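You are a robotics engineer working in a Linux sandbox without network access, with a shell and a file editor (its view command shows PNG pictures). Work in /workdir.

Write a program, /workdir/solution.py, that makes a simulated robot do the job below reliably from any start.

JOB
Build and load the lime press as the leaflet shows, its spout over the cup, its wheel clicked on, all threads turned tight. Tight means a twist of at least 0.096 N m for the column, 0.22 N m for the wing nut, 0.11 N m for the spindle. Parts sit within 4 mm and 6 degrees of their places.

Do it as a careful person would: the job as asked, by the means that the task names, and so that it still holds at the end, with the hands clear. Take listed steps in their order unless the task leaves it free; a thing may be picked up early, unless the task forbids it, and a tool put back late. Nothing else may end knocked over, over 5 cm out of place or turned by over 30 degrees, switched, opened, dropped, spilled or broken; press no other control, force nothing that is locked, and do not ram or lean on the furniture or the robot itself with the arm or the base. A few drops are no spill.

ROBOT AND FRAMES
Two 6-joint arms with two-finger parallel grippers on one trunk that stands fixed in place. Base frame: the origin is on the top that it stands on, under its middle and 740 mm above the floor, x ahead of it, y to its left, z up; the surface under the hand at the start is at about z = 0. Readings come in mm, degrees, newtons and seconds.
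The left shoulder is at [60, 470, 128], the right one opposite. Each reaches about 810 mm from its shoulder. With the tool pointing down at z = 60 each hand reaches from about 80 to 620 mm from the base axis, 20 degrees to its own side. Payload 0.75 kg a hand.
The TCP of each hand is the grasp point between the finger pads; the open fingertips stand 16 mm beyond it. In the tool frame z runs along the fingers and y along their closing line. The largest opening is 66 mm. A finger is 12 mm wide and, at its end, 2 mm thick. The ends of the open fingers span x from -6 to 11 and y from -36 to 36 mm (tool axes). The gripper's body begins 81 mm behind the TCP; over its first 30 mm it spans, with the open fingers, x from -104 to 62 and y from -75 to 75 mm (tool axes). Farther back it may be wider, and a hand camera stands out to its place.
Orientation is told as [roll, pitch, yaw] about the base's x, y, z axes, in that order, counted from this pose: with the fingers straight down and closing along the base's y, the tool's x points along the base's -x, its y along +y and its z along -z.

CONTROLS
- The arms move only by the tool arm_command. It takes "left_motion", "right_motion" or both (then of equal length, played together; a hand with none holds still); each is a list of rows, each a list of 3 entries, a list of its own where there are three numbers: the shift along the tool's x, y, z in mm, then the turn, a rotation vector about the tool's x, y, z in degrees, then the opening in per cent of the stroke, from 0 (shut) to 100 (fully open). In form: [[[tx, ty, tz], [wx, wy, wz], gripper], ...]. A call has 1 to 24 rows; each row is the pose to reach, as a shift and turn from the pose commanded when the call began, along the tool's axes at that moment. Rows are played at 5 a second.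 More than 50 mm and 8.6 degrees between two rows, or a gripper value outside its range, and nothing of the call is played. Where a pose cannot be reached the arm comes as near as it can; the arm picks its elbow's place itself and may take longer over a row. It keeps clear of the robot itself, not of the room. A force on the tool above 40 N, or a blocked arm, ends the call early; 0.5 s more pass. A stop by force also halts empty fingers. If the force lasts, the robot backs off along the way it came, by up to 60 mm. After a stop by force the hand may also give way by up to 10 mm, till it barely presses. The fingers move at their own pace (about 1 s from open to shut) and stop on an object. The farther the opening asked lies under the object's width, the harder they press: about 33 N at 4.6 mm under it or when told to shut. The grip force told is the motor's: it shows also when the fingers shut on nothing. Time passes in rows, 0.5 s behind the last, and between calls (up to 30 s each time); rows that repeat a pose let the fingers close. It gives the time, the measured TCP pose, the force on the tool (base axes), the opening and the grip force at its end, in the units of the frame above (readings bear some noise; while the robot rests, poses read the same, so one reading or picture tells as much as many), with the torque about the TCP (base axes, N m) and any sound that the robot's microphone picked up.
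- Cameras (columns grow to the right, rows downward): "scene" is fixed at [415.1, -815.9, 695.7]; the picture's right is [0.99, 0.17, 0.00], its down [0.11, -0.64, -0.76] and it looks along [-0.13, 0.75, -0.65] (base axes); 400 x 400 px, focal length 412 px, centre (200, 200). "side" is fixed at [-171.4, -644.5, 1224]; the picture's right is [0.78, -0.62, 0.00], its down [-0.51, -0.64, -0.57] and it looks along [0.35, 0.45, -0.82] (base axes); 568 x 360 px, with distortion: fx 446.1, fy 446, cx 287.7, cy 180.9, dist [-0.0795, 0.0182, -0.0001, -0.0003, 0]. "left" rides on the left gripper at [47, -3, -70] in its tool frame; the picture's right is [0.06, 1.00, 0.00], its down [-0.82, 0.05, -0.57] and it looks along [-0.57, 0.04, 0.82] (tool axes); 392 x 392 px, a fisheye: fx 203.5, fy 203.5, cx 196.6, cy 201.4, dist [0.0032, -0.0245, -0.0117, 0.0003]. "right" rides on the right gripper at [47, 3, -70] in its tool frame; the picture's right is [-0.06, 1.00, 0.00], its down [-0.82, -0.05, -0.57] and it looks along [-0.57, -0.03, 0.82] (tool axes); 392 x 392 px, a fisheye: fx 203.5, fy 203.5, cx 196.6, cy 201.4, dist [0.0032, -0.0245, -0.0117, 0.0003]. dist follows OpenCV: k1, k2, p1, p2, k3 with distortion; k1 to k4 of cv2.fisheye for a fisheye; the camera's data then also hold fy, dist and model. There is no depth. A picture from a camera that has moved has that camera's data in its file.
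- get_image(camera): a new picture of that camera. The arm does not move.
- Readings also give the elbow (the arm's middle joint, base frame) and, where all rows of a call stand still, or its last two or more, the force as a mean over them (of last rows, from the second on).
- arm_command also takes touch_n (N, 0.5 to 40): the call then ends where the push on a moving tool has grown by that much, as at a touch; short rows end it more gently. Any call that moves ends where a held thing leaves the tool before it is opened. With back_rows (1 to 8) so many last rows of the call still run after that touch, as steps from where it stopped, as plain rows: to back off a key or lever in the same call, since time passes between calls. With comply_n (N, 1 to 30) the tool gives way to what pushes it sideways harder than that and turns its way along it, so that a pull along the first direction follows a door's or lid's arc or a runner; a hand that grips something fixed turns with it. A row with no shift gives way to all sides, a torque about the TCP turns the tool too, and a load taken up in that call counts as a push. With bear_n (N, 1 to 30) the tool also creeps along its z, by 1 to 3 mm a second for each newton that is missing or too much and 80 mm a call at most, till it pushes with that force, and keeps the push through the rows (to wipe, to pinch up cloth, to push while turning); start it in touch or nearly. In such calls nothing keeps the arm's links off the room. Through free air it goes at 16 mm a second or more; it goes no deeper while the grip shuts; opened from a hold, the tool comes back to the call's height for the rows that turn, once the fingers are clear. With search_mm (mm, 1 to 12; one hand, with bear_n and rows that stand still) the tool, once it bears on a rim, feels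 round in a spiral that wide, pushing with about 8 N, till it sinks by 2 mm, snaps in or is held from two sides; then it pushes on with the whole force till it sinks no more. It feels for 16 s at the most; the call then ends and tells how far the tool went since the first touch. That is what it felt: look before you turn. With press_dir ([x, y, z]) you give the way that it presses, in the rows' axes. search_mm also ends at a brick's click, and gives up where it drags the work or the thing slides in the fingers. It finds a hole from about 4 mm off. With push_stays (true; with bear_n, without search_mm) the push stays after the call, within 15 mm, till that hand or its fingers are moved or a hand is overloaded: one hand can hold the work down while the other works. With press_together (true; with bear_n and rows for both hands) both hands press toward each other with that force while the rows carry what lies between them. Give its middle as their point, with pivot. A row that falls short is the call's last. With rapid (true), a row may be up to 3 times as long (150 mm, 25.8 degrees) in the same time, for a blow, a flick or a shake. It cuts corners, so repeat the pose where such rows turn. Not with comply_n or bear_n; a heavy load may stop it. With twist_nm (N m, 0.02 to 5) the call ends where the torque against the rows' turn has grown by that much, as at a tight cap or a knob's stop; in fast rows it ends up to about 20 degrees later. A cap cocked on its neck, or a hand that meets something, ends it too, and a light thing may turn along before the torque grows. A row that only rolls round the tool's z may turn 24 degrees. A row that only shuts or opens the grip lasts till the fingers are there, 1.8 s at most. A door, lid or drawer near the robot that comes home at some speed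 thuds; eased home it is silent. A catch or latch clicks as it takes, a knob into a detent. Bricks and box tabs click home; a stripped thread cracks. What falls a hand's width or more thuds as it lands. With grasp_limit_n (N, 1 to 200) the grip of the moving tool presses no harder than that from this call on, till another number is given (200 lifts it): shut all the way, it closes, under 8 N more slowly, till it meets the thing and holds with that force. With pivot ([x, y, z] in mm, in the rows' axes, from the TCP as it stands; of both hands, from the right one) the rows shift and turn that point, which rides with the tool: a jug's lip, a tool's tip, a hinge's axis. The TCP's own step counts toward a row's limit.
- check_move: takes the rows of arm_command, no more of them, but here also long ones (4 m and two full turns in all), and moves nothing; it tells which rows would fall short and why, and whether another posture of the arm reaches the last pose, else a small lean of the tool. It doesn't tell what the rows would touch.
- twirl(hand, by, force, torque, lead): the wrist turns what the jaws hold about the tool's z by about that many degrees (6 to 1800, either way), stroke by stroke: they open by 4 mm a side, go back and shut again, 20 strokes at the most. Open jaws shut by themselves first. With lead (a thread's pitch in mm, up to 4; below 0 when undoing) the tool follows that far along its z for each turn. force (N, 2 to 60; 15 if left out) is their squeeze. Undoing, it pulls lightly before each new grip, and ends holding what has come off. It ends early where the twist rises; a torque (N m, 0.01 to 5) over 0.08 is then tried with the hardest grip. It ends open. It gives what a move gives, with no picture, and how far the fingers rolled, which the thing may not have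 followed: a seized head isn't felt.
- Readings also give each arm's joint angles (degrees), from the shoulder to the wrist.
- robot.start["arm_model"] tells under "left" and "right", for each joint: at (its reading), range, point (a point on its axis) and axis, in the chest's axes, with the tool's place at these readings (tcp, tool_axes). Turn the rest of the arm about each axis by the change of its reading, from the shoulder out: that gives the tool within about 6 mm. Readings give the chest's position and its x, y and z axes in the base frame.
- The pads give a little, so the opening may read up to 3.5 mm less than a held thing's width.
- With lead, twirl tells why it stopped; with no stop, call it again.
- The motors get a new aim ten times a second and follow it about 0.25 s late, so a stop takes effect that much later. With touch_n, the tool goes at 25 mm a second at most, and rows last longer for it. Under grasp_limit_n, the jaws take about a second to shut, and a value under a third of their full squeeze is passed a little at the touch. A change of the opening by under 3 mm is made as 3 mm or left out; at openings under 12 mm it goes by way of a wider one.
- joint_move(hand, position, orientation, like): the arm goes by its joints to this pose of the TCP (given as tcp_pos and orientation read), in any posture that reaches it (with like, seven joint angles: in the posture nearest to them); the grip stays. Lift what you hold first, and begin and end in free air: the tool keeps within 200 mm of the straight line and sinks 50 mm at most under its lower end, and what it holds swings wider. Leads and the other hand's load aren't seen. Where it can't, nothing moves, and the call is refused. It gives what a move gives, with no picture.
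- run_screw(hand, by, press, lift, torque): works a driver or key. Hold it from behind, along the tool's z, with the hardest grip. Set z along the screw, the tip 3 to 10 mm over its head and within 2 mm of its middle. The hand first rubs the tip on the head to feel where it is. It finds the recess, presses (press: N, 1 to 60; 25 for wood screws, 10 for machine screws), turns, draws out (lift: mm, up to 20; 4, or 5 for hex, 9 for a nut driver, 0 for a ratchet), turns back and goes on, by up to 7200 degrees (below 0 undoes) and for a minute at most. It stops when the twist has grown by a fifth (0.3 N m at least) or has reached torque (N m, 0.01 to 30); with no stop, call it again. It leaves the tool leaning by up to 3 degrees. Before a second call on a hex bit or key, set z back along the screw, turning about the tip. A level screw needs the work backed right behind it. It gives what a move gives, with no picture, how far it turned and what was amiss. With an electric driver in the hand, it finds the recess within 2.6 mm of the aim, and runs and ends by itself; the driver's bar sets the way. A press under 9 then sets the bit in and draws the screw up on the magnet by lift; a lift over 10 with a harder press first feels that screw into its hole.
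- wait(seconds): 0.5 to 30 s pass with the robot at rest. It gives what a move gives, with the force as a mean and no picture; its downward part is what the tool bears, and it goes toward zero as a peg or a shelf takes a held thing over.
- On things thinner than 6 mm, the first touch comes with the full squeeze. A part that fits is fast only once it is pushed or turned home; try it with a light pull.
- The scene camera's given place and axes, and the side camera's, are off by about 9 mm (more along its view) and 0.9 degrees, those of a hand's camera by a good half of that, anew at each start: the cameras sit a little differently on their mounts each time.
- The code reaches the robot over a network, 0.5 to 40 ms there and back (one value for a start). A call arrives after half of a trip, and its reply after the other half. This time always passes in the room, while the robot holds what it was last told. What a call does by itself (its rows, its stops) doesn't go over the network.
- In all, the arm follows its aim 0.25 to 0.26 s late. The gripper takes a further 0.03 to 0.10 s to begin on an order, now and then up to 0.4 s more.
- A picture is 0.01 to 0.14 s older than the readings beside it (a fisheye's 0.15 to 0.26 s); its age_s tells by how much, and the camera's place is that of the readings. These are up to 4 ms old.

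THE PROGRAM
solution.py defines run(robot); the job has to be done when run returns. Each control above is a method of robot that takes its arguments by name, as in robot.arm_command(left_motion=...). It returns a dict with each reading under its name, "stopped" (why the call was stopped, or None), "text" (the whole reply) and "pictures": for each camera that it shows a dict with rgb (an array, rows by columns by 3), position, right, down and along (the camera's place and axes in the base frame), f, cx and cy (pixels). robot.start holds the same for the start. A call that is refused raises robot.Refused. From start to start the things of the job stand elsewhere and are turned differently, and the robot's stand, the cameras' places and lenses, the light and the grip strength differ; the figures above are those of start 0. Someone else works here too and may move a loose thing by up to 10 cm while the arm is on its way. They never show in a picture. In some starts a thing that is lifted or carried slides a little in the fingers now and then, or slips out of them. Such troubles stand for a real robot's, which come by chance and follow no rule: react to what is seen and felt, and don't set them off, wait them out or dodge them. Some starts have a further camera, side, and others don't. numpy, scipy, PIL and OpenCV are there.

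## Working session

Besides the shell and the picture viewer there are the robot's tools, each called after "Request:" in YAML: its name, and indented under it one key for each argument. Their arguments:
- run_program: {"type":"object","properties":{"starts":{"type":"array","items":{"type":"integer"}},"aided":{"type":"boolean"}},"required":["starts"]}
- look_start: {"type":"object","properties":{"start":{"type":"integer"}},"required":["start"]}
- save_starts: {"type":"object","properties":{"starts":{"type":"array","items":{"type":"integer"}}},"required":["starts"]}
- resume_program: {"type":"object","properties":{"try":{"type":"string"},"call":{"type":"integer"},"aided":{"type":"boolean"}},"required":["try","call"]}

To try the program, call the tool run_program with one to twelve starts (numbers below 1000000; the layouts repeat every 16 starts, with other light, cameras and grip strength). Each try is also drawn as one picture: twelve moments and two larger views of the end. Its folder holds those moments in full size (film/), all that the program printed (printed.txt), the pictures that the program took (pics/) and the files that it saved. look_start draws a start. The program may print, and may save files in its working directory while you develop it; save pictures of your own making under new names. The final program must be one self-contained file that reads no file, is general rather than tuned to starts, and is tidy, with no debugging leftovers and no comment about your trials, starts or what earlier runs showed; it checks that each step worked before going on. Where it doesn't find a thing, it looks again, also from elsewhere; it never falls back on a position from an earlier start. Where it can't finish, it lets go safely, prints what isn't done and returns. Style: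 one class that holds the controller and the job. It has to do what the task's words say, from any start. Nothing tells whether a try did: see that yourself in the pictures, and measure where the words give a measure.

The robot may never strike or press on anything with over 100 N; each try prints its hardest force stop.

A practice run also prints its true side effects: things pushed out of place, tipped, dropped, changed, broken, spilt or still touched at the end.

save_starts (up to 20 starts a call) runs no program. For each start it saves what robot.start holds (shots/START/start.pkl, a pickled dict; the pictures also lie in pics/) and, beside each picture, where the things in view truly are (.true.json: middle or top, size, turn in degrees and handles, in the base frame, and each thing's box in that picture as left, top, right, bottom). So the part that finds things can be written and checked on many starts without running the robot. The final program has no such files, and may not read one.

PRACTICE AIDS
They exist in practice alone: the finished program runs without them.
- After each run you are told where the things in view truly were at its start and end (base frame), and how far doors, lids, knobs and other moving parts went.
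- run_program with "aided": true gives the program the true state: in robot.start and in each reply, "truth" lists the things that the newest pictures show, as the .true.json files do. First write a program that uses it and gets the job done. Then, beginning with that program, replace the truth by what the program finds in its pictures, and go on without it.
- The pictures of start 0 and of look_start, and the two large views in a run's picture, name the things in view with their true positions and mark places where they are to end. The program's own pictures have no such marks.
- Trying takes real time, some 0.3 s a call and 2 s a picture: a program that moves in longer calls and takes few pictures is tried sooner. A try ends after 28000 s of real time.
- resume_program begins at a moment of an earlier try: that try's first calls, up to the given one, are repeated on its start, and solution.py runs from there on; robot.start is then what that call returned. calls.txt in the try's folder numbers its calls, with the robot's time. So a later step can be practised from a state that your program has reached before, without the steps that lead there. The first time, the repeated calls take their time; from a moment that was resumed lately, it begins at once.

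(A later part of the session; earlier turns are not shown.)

```bash
cd /workdir && ls src && wc -c src/* && cat build.sh && cat ex_full.py
```

```text
a_geom.py
b_vision.py
c_parts.py
d_search.py
m_motion.py
n_sight.py
o_stock.py
p_hand.py
q_set.py
r_turn.py
s_job.py
x_dbg.py
z_run.py
  5090 src/a_geom.py
 12348 src/b_vision.py
 12777 src/c_parts.py
 29012 src/d_search.py
 13127 src/m_motion.py
  6708 src/n_sight.py
  3230 src/o_stock.py
 28351 src/p_hand.py
 16193 src/q_set.py
 10245 src/r_turn.py
  5844 src/s_job.py
  4175 src/x_dbg.py
    47 src/z_run.py
147147 total
#!/bin/bash
# build.sh [experiment file [try:call ...]]; without arguments: the final program (debug lines stripped)
cd /workdir; if [ -n "$1" ]; then cat src/[a-w]_*.py src/x_dbg.py $1 > solution.py; else cat src/[a-w]_*.py src/z_*.py | grep -v '^ *DEBUG\b' > solution.py; fi
for a in "${@:2}"; do python3 -c "
import pickle,base64
t,n='$a'.split(':'); n=int(n); T=float([l for l in open('runs/%s/calls.txt'%t) if l.split()[:1]==[str(n)]][0].split()[1])
print('RESUME.append((%r,%d,%r))'%(T,n,base64.b64encode(pickle.load(open('runs/%s/states.pkl'%t,'rb'))[n])))" >> solution.py; done
python3 -m py_compile solution.py
def experiment(c):
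    if not c.parts: c.prepare(); mark(c)
    steps=c.steps()
    for p in c.parts:
        if p.seat is not None and not p.site.play and getattr(p,'done',0): p.seat[:3,3]=p.site.at[:3,3]
    c.follow_base(); begun=any(getattr(p,'done',0) for p in c.parts)
    try:
        for f,p in steps:
            if f==c.move_off:
                if not begun: c.carry_out(f,p)
            elif not getattr(p,'done',0):
                c.carry_out(f,p); p.done=1; print('TRUE',p.kind,near_truth(c,p),tr('base')); mark(c,p.kind)
        out='ALL DONE'
    except Trouble as e: out='FAILED %s'%e
    finally: c.withdraw()
    print(' '*2400); print(out)
```

```bash
cd /workdir && cat src/a_geom.py src/b_vision.py
```

```text
"""Builds and loads the lime press with two arms, guided by the hand cameras."""
import contextlib
import itertools
from types import SimpleNamespace as Data

import cv2
import numpy as np
from scipy.spatial import ConvexHull

HANDS = ("left", "right")
OPEN = 66.0
DEBUG = True
X, Y, Z = np.eye(3)


# ---------------------------------------------------------------- poses (4 x 4, mm, degrees)

def unit(v):
    v = np.asarray(v, float)
    return v / (np.linalg.norm(v, axis=-1, keepdims=True) + 1e-12)


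def norm(v):
    return float(np.linalg.norm(v))


def turn(vector):
    return cv2.Rodrigues(np.radians(np.asarray(vector, float)))[0]


def turn_vector(rotation):
    return np.degrees(cv2.Rodrigues(np.ascontiguousarray(rotation))[0].ravel())


def turn_onto(a, b):
    """The shortest turn that takes direction a to direction b."""
    axis = np.cross(a, b)
    return turn(unit(axis) * np.degrees(np.arctan2(norm(axis), np.dot(a, b))))


def angle(a, b):
    return float(np.degrees(np.arctan2(norm(np.cross(a, b)), np.dot(a, b))))


def heading(v):
    return float(np.degrees(np.arctan2(v[1], v[0])))


def wrap(degrees, period=360):
    return (degrees + period / 2) % period - period / 2


def pose(position=(0, 0, 0), rotation=np.eye(3)):
    result = np.eye(4)
    result[:3, :3], result[:3, 3] = rotation, position
    return result


def inverse(frame):
    return pose(-frame[:3, :3].T @ frame[:3, 3], frame[:3, :3].T)


def place(frame, points):
    return np.asarray(points, float) @ frame[:3, :3].T + frame[:3, 3]


def moved(frame, shift):
    return pose(frame[:3, 3] + shift, frame[:3, :3])


def nudged(frame, step):
    """The frame shifted by step[:3] and turned about its origin by step[3:], in outer axes."""
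    return pose(frame[:3, 3] + step[:3], turn(step[3:]) @ frame[:3, :3])


def difference(frame, other):
    """The step that nudges other onto frame."""
    return np.r_[frame[:3, 3] - other[:3, 3], turn_vector(frame[:3, :3] @ other[:3, :3].T)]


def swung(frame, centre, vector):
    rotation = turn(vector)
    return pose(centre + rotation @ (frame[:3, 3] - centre), rotation @ frame[:3, :3])


DOWN = np.diag([-1.0, 1.0, -1.0])


def tool_axes(yaw, lean=0.0):
    """Fingers down and closing level; a positive lean points them forward, away from the camera."""
    return turn(Z * yaw) @ turn(-Y * lean) @ DOWN


# ---------------------------------------------------------------- the arms

UPPER_ARM, FOREARM, HAND_LENGTH = np.array([60.0, 0.0, 300.0]), 300.3, 199.8
WRIST_TO_TOOL = np.array([[0.0, 0.0, 1.0], [0.0, 1.0, 0.0], [-1.0, 0.0, 0.0]])
JOINT_PLAY = np.array([0.27, 0.55, 0.52, 0.2, 0.22, 0.36])
JOINT_LIMITS = np.array([[-170, -98, 24, -120, 18, -168], [170, 66, 172, 120, 121, 168]])


def arm_frames(shoulder, q):
    """Elbow, wrist, joint axes and tool pose for six joint angles (counted as on the right arm)."""
    waist = turn(Z * q[0])
    upper = waist @ turn(Y * q[1])
    fore = upper @ turn(Y * (q[2] - 90))
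    rolled = fore @ turn(X * q[3])
    hand = rolled @ turn(Y * q[4])
    elbow = shoulder + upper @ UPPER_ARM
    wrist = elbow + fore[:, 0] * FOREARM
    axes = np.array([Z, waist[:, 1], waist[:, 1], fore[:, 0], rolled[:, 1], hand[:, 0]])
    return elbow, wrist, axes, pose(wrist + hand[:, 0] * HAND_LENGTH, hand @ turn(X * q[5]) @ WRIST_TO_TOOL)


def forward(shoulder, q):
    return arm_frames(shoulder, q)[3]


def joints_for(shoulder, tool):
    """Joint angles for a tool pose; beyond the reach the arm comes out straight."""
    wrist = tool[:3, 3] - HAND_LENGTH * tool[:3, 2] - shoulder
    upper, bend = norm(UPPER_ARM), np.degrees(np.arctan2(UPPER_ARM[0], UPPER_ARM[2]))
    span = np.clip(norm(wrist), 20, upper + FOREARM - 1e-6)
    at_shoulder = np.degrees(np.arccos((upper ** 2 + span ** 2 - FOREARM ** 2) / (2 * upper * span)))
    at_elbow = np.degrees(np.arccos((upper ** 2 + FOREARM ** 2 - span ** 2) / (2 * upper * FOREARM)))
    q = [heading(wrist), angle(wrist, Z) - at_shoulder - bend, 180 - at_elbow + bend]
    m = (turn(Z * q[0]) @ turn(Y * (q[1] + q[2] - 90))).T @ tool[:3, :3] @ WRIST_TO_TOOL.T
    hand = [np.arctan2(m[1, 0], -m[2, 0]), np.arccos(np.clip(m[0, 0], -1, 1)), np.arctan2(m[0, 1], m[0, 2])]
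    return np.r_[q, np.degrees(hand)]


def reach_to_spare(shoulder, tool):
    """How far a pose is from the end of the arm's reach (mm) or of a joint's range (degrees)."""
    q = joints_for(shoulder, tool)
    stretch = 603 - norm(tool[:3, 3] - HAND_LENGTH * tool[:3, 2] - shoulder)
    return min(stretch, np.delete(q - JOINT_LIMITS[0], 2).min(), (JOINT_LIMITS[1] - q).min())


def sag(shoulder, q):
    """How far the command has to lead each joint to carry the arm's own weight."""
    elbow, wrist, axes, tool = arm_frames(shoulder, q)
    hand = place(tool, [-10, 0, -110])

    def lever(joint, pivot, mass):
        return axes[joint] @ np.cross(mass - pivot, -Z) / 300

    return -np.array([0, 0.2 * lever(1, shoulder, elbow) + 0.42 * lever(1, shoulder, hand),
                      0.52 * lever(2, elbow, hand), lever(3, wrist, hand), 0.75 * lever(4, wrist, hand), 0])


# ---------------------------------------------------------------- solids and their outlines

def circle(radius, z, centre=(0, 0), count=40):
    a = np.linspace(0, 2 * np.pi, count, endpoint=False)
    return np.c_[centre[0] + radius * np.cos(a), centre[1] + radius * np.sin(a), np.full(count, float(z))]


def solid(*corners):
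    corners = np.vstack(corners).astype(float)
    faces = np.unique(np.round(ConvexHull(corners).equations, 5), axis=0)
    return Data(corners=corners, centre=corners.mean(0), faces=faces, low=corners.min(0), high=corners.max(0),
                hollow=None)


def cylinder(radius, low, high, centre=(0, 0)):
    count = 40 if radius > 12 else 24
    radius *= 1 + 3.3 / count ** 2
    return solid(circle(radius, low, centre, count), circle(radius, high, centre, count))


def box(xs, ys, zs):
    return solid(list(itertools.product(xs, ys, zs)))


def hull(corners, eye):
    """Those corners that make the outline of a convex solid, in order."""
    rays = unit(corners - eye)
    mean = unit(rays.mean(0))
    for _ in range(20):
        worst = np.argmin(rays @ mean)
        if rays[worst] @ mean > 0.05:
            break
        mean = unit(mean + 0.2 * rays[worst])
    local = rays @ turn_onto(Z, mean + 1e-6 * X)
    flat = local[:, :2] / np.maximum(local[:, 2:], 0.01)
    return corners[cv2.convexHull(flat.astype(np.float32), returnPoints=False).ravel()]


def line_edges(chain, inside, eye, closed=True, spacing=0.011):
    """Samples along a chain of points, each as (point, point further on, point on the inner side)."""
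    chain = np.vstack([chain, chain[:1]]) if closed else np.asarray(chain, float)
    run = np.r_[0, np.cumsum(np.linalg.norm(np.diff(unit(chain - eye), axis=0), axis=1) + 1e-9)]
    count = max(3, int(run[-1] / spacing))
    at = (np.arange(count) + 0.5) * run[-1] / count
    piece = np.searchsorted(run, at) - 1
    along = chain[piece + 1] - chain[piece]
    points = chain[piece] + along * ((at - run[piece]) / (run[piece + 1] - run[piece]))[:, None]
    return np.stack([points, points + 0.3 * unit(along), points + 0.3 * unit(inside - points)], 1)


def hidden(points, eye, body):
    """Whether the solid lies between the eye and each point."""
    start = body.faces[:, :3] @ eye + body.faces[:, 3] + 0.15
    slope = (points - eye) @ body.faces[:, :3].T
    cross = -start / np.where(np.abs(slope) < 1e-9, 1e-9, slope)
    enter = np.where(slope < 0, cross, 0).max(1)
    leave = np.where(slope >= 0, cross, 1).min(1)
    return enter < leave


def gleam(form, eye, up, spacing=0.011):
    """The edges of the bands in which a round steel shape mirrors what is above it, and so looks grey."""
    pieces = []
    for body in form.solids:
        normal, ray = unit(body.corners * [1, 1, 0]), unit(body.corners - eye)
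        facing = (ray * normal).sum(1, keepdims=True)
        lit = body.corners[(facing[:, 0] < 0.1) & ((ray - 2 * facing * normal) @ up > -0.1)]
        lit = lit if len(lit) > 3 else body.corners
        edges = line_edges(hull(lit, eye), lit.mean(0), eye, spacing=spacing)
        for other in form.solids:
            if other is not body:
                edges = edges[~hidden(edges[:, 0], eye, other)]
        pieces.append(edges)
    return np.vstack(pieces)


def outline(form, eye, spacing=0.011):
    """The visible edges of a shape: the outlines of its solids, the rims that face the eye and the floor of its hollow."""
    pieces = []
    for body in form.solids:
        edges = line_edges(hull(body.corners, eye), body.centre, eye, spacing=spacing)
        for other in form.solids:
            if other is not body:
                edges = edges[~hidden(edges[:, 0], eye, other)]
        pieces.append(edges)
    for rim in form.rims:
        side = 1 if rim[0, 2] > 1 else -1
        if side * (eye[2] - rim[0, 2]) > 0.15 * norm(eye - rim.mean(0)):
            edges = line_edges(rim, rim.mean(0), eye, spacing=spacing)
            for body in form.solids:
                edges = edges[~hidden(edges[:, 0] + Z * 0.1 * side, eye, body)]
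            on_outline = np.linalg.norm(edges[:, None, 0] - np.vstack(pieces)[:, 0], axis=2).min(1, initial=99.0)
            pieces.append(edges[on_outline > 0.55 * spacing * norm(eye - rim.mean(0))])
    if form.hollow and eye[2] > form.hollow[2] + 10:
        radius, floor, top = form.hollow
        edges = line_edges(circle(radius, floor), Z * floor, eye, spacing=spacing)
        at_top = edges[:, 0] + (eye - edges[:, 0]) * (top - floor) / (eye[2] - floor)
        pieces.append(edges[np.hypot(*at_top[:, :2].T) < radius - 1.5])
    return np.vstack(pieces)


# ---------------------------------------------------------------- pictures

def to_pixels(lens, points):
    """Pixels of points given in the axes of a fisheye camera."""
    off_axis = np.hypot(points[..., 0], points[..., 1]) + 1e-9
    theta = np.minimum(np.arctan2(off_axis, points[..., 2]), 1.35)
    k, t = lens.dist, theta * theta
    scale = lens.f * theta * (1 + t * (k[0] + t * (k[1] + t * (k[2] + t * k[3])))) / off_axis
    return points[..., :2] * scale[..., None] + lens.centre


def project(view, points):
    return to_pixels(view.lens, (points - view.camera[:3, 3]) @ view.camera[:3, :3])


def sample(image, pixels, outside=0):
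    flat = np.ascontiguousarray(pixels.reshape(-1, 2), np.float32)
    padded = np.zeros((-(-len(flat) // 1024) * 1024 or 1024, 2), np.float32)
    padded[:len(flat)] = flat
    values = cv2.remap(image, padded.reshape(-1, 1024, 2), None, cv2.INTER_LINEAR, borderValue=outside)
    return values.reshape(-1, *image.shape[2:])[:len(flat)].reshape(*pixels.shape[:-1], *image.shape[2:])


def paint(mask, lens, seen_at, solids):
    """Marks where solids appear, given their frame in the camera's axes."""
    for body in solids:
        corners = place(seen_at, body.corners)
        if corners[:, 2].max() > 5:
            rim = line_edges(hull(corners, np.zeros(3)), corners.mean(0), np.zeros(3), spacing=0.03)[:, 0]
            cv2.fillPoly(mask, [np.round(to_pixels(lens, rim) * 8).astype(np.int32)], 1, shift=3)
    return mask


def grown(mask, pixels):
    return cv2.dilate(mask, cv2.getStructuringElement(cv2.MORPH_ELLIPSE, (2 * pixels + 1,) * 2))


def edge_hits(lens, image, blocked, edges, reach):
    """Looks across each edge sample for the picture's edge: place, outward normal and weight.

    In an image of one channel only a fall from the inside outward counts.
    """
    pixels = to_pixels(lens, edges)
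    at, along = pixels[:, 0], unit(pixels[:, 1] - pixels[:, 0])
    normal = along[:, ::-1] * [1, -1]
    normal *= np.where(((pixels[:, 2] - at) * normal).sum(1) > 0, -1, 1)[:, None]
    steps = np.arange(-np.ceil(2 * reach) - 2, np.ceil(2 * reach) + 2.1) / 2
    line = at[:, None] + steps[:, None] * normal[:, None]
    profile = sum(sample(image, line + side * along[:, None]) for side in (-1, 0, 1)) / 3
    fall = profile[:, :-2] - profile[:, 2:]
    fall = np.linalg.norm(fall, axis=2) if fall.ndim == 3 else fall
    steps, rows = steps[1:-1], np.arange(len(at))
    peak = (fall[:, 1:-1] >= fall[:, :-2]) & (fall[:, 1:-1] >= fall[:, 2:])
    best = np.argmax(fall[:, 1:-1] * peak * np.exp(-0.7 * (steps[1:-1] / reach) ** 2), 1) + 1
    left, top, right = fall[rows, best - 1], fall[rows, best], fall[rows, best + 1]
    offset = steps[best] + 0.25 * np.clip((right - left) / (2 * top - left - right + 1e-6), -2, 2)
    found = at + normal * offset[:, None]
    seen = (sample(blocked, at, 1) == 0)
    weight = np.clip(top - 0.3, 0, 1) * peak[rows, best - 1] * seen * (sample(blocked, found, 1) == 0)
    return found, normal, weight, seen


def fit(sights, frames_of, information, reaches, start=None):
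    """Finds the parameters that lay model edges on picture edges, under a prior around zero.

    Each sight has lens, image, blocked and edges(eye); frames_of(x) gives the model's frame in
    the camera's axes for each of them.
    """
    x = np.zeros(len(information)) if start is None else start.copy()
    posterior, support, count = information, 0.0, 0
    for reach in reaches:
        frames = frames_of(x)
        shifted = [frames_of(x + 0.01 * axis) for axis in np.eye(len(x))]
        slopes, gaps, weights, seen = [], [], [], []
        for index, (sight, frame) in enumerate(zip(sights, frames)):
            edges = sight.edges(inverse(frame)[:3, 3])
            found, normal, weight, shown = edge_hits(sight.lens, sight.image, sight.blocked, place(frame, edges), reach)
            points = np.array([place(each[index], edges[:, 0]) for each in [frames] + shifted])
            gap = ((to_pixels(sight.lens, points) - found) * normal).sum(2)
            slopes.append((gap[1:] - gap[0]).T * 100)
            gaps.append(gap[0]), weights.append(weight), seen.append(shown)
        slope, gap, weight, seen = np.vstack(slopes), np.hstack(gaps), np.hstack(weights), np.hstack(seen)
        step, noise = np.zeros(len(x)), max(0.9, reach / 2.5)
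        for scale in np.geomspace(reach, max(0.45, reach / 6), 6):
            trust = weight / (1 + ((gap + slope @ step) / scale) ** 2) ** 1.5 / noise ** 2
            posterior = information + slope.T @ (slope * trust[:, None])
            step = -np.linalg.solve(posterior, slope.T @ (gap * trust) + information @ x)
        x = x + step
        count = int(seen.sum())
        support = float((np.minimum(2 * weight, 1) * (np.abs(gap + slope @ step) < 0.8)).sum() / max(count, 1))
    return Data(x=x, information=posterior, support=support, count=count)


def colour_image(rgb):
    return 6 * np.log(cv2.GaussianBlur(rgb.astype(np.float32), (0, 0), 0.7) + 40)


def edge_field(image):
    """Strength and direction of the edges in an image, the direction as a doubled angle."""
    across, down = (cv2.Sobel(image, -1, *order, scale=0.125) for order in ((1, 0), (0, 1)))
    field = np.dstack([(across ** 2 - down ** 2).sum(2), (2 * across * down).sum(2)])
    strength = np.linalg.norm(field, axis=2, keepdims=True) + 1e-6
    return cv2.GaussianBlur(field / strength * np.clip(np.sqrt(strength) - 0.15, 0, 0.8), (0, 0), 0.8)


def red_image(rgb):
    r, g, b = cv2.split(cv2.GaussianBlur(rgb.astype(np.float32), (0, 0), 0.7))
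    return 9 * (r - 2 * g + b) / (cv2.GaussianBlur(r, (0, 0), 4) + 80)


def grey_image(rgb):
    red, _, blue = cv2.split(np.log(cv2.GaussianBlur(rgb.astype(np.float32), (0, 0), 0.8) + 10))
    return 8 * (blue - red)


def slope_field(image):
    """The direction in which an image of one channel rises, shortened where it barely does."""
    image = cv2.GaussianBlur(image, (0, 0), 1.0)
    field = np.dstack([cv2.Sobel(image, -1, *order, scale=0.125) for order in ((1, 0), (0, 1))])
    return field / np.maximum(np.linalg.norm(field, axis=2, keepdims=True), 0.3)


def dark_image(rgb):
    return -colour_image(rgb.max(2))


FINGER_OUTLINE = np.array([[21, 25.7, -45.8], [8.85, 0.2, 14.2], [-1, 0.1, 14.2], [-23.7, 6.1, -49.8]])


def finger_edges(width):
    pieces = []
    for side in (-1, 1):
        corners = (FINGER_OUTLINE + Y * width / 2) * [1, side, 1]
        inside = np.array([4, side * (width / 2 + 3), -8])
        for first, low, high, count in ((0, 0.25, 0.95, 12), (1, 0.15, 0.85, 4), (2, 0.04, 0.7, 12)):
            along = corners[first + 1] - corners[first]
            points = corners[first] + np.linspace(low, high, count)[:, None] * along
            pieces.append(np.stack([points, points + 0.3 * unit(along), points + 0.3 * unit(inside - points)], 1))
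    return np.vstack(pieces)


def gripper_mask(lens, mount, width, size):
    """Where the gripper itself, or the rim of the lens, fills a hand camera's picture."""
    mask = np.ones(size, np.uint8)
    cv2.circle(mask, tuple(np.round(lens.centre).astype(int).tolist()), int(1.1 * lens.f), 0, -1)
    mask[int(lens.centre[1] + 0.58 * lens.f):] = 1
    mask[:2] = mask[:, :2] = mask[:, -2:] = 1
    for side in (-1, 1):
        corners = (FINGER_OUTLINE + Y * width / 2) * [1, side, 1]
        rim = np.vstack([np.linspace(a, b, 8) for a, b in zip(corners, corners[1:])])
        rim = to_pixels(lens, place(inverse(mount), rim))
        far = lens.centre[0] + side * size[1]
        rim = np.vstack([[[far, rim[2, 1] - 12], rim[2] + [side * 25, -8]], rim[2:], [[far, size[0] * 2]]])
        cv2.fillPoly(mask, [np.round(rim).astype(np.int32)], 1)
    return mask
```

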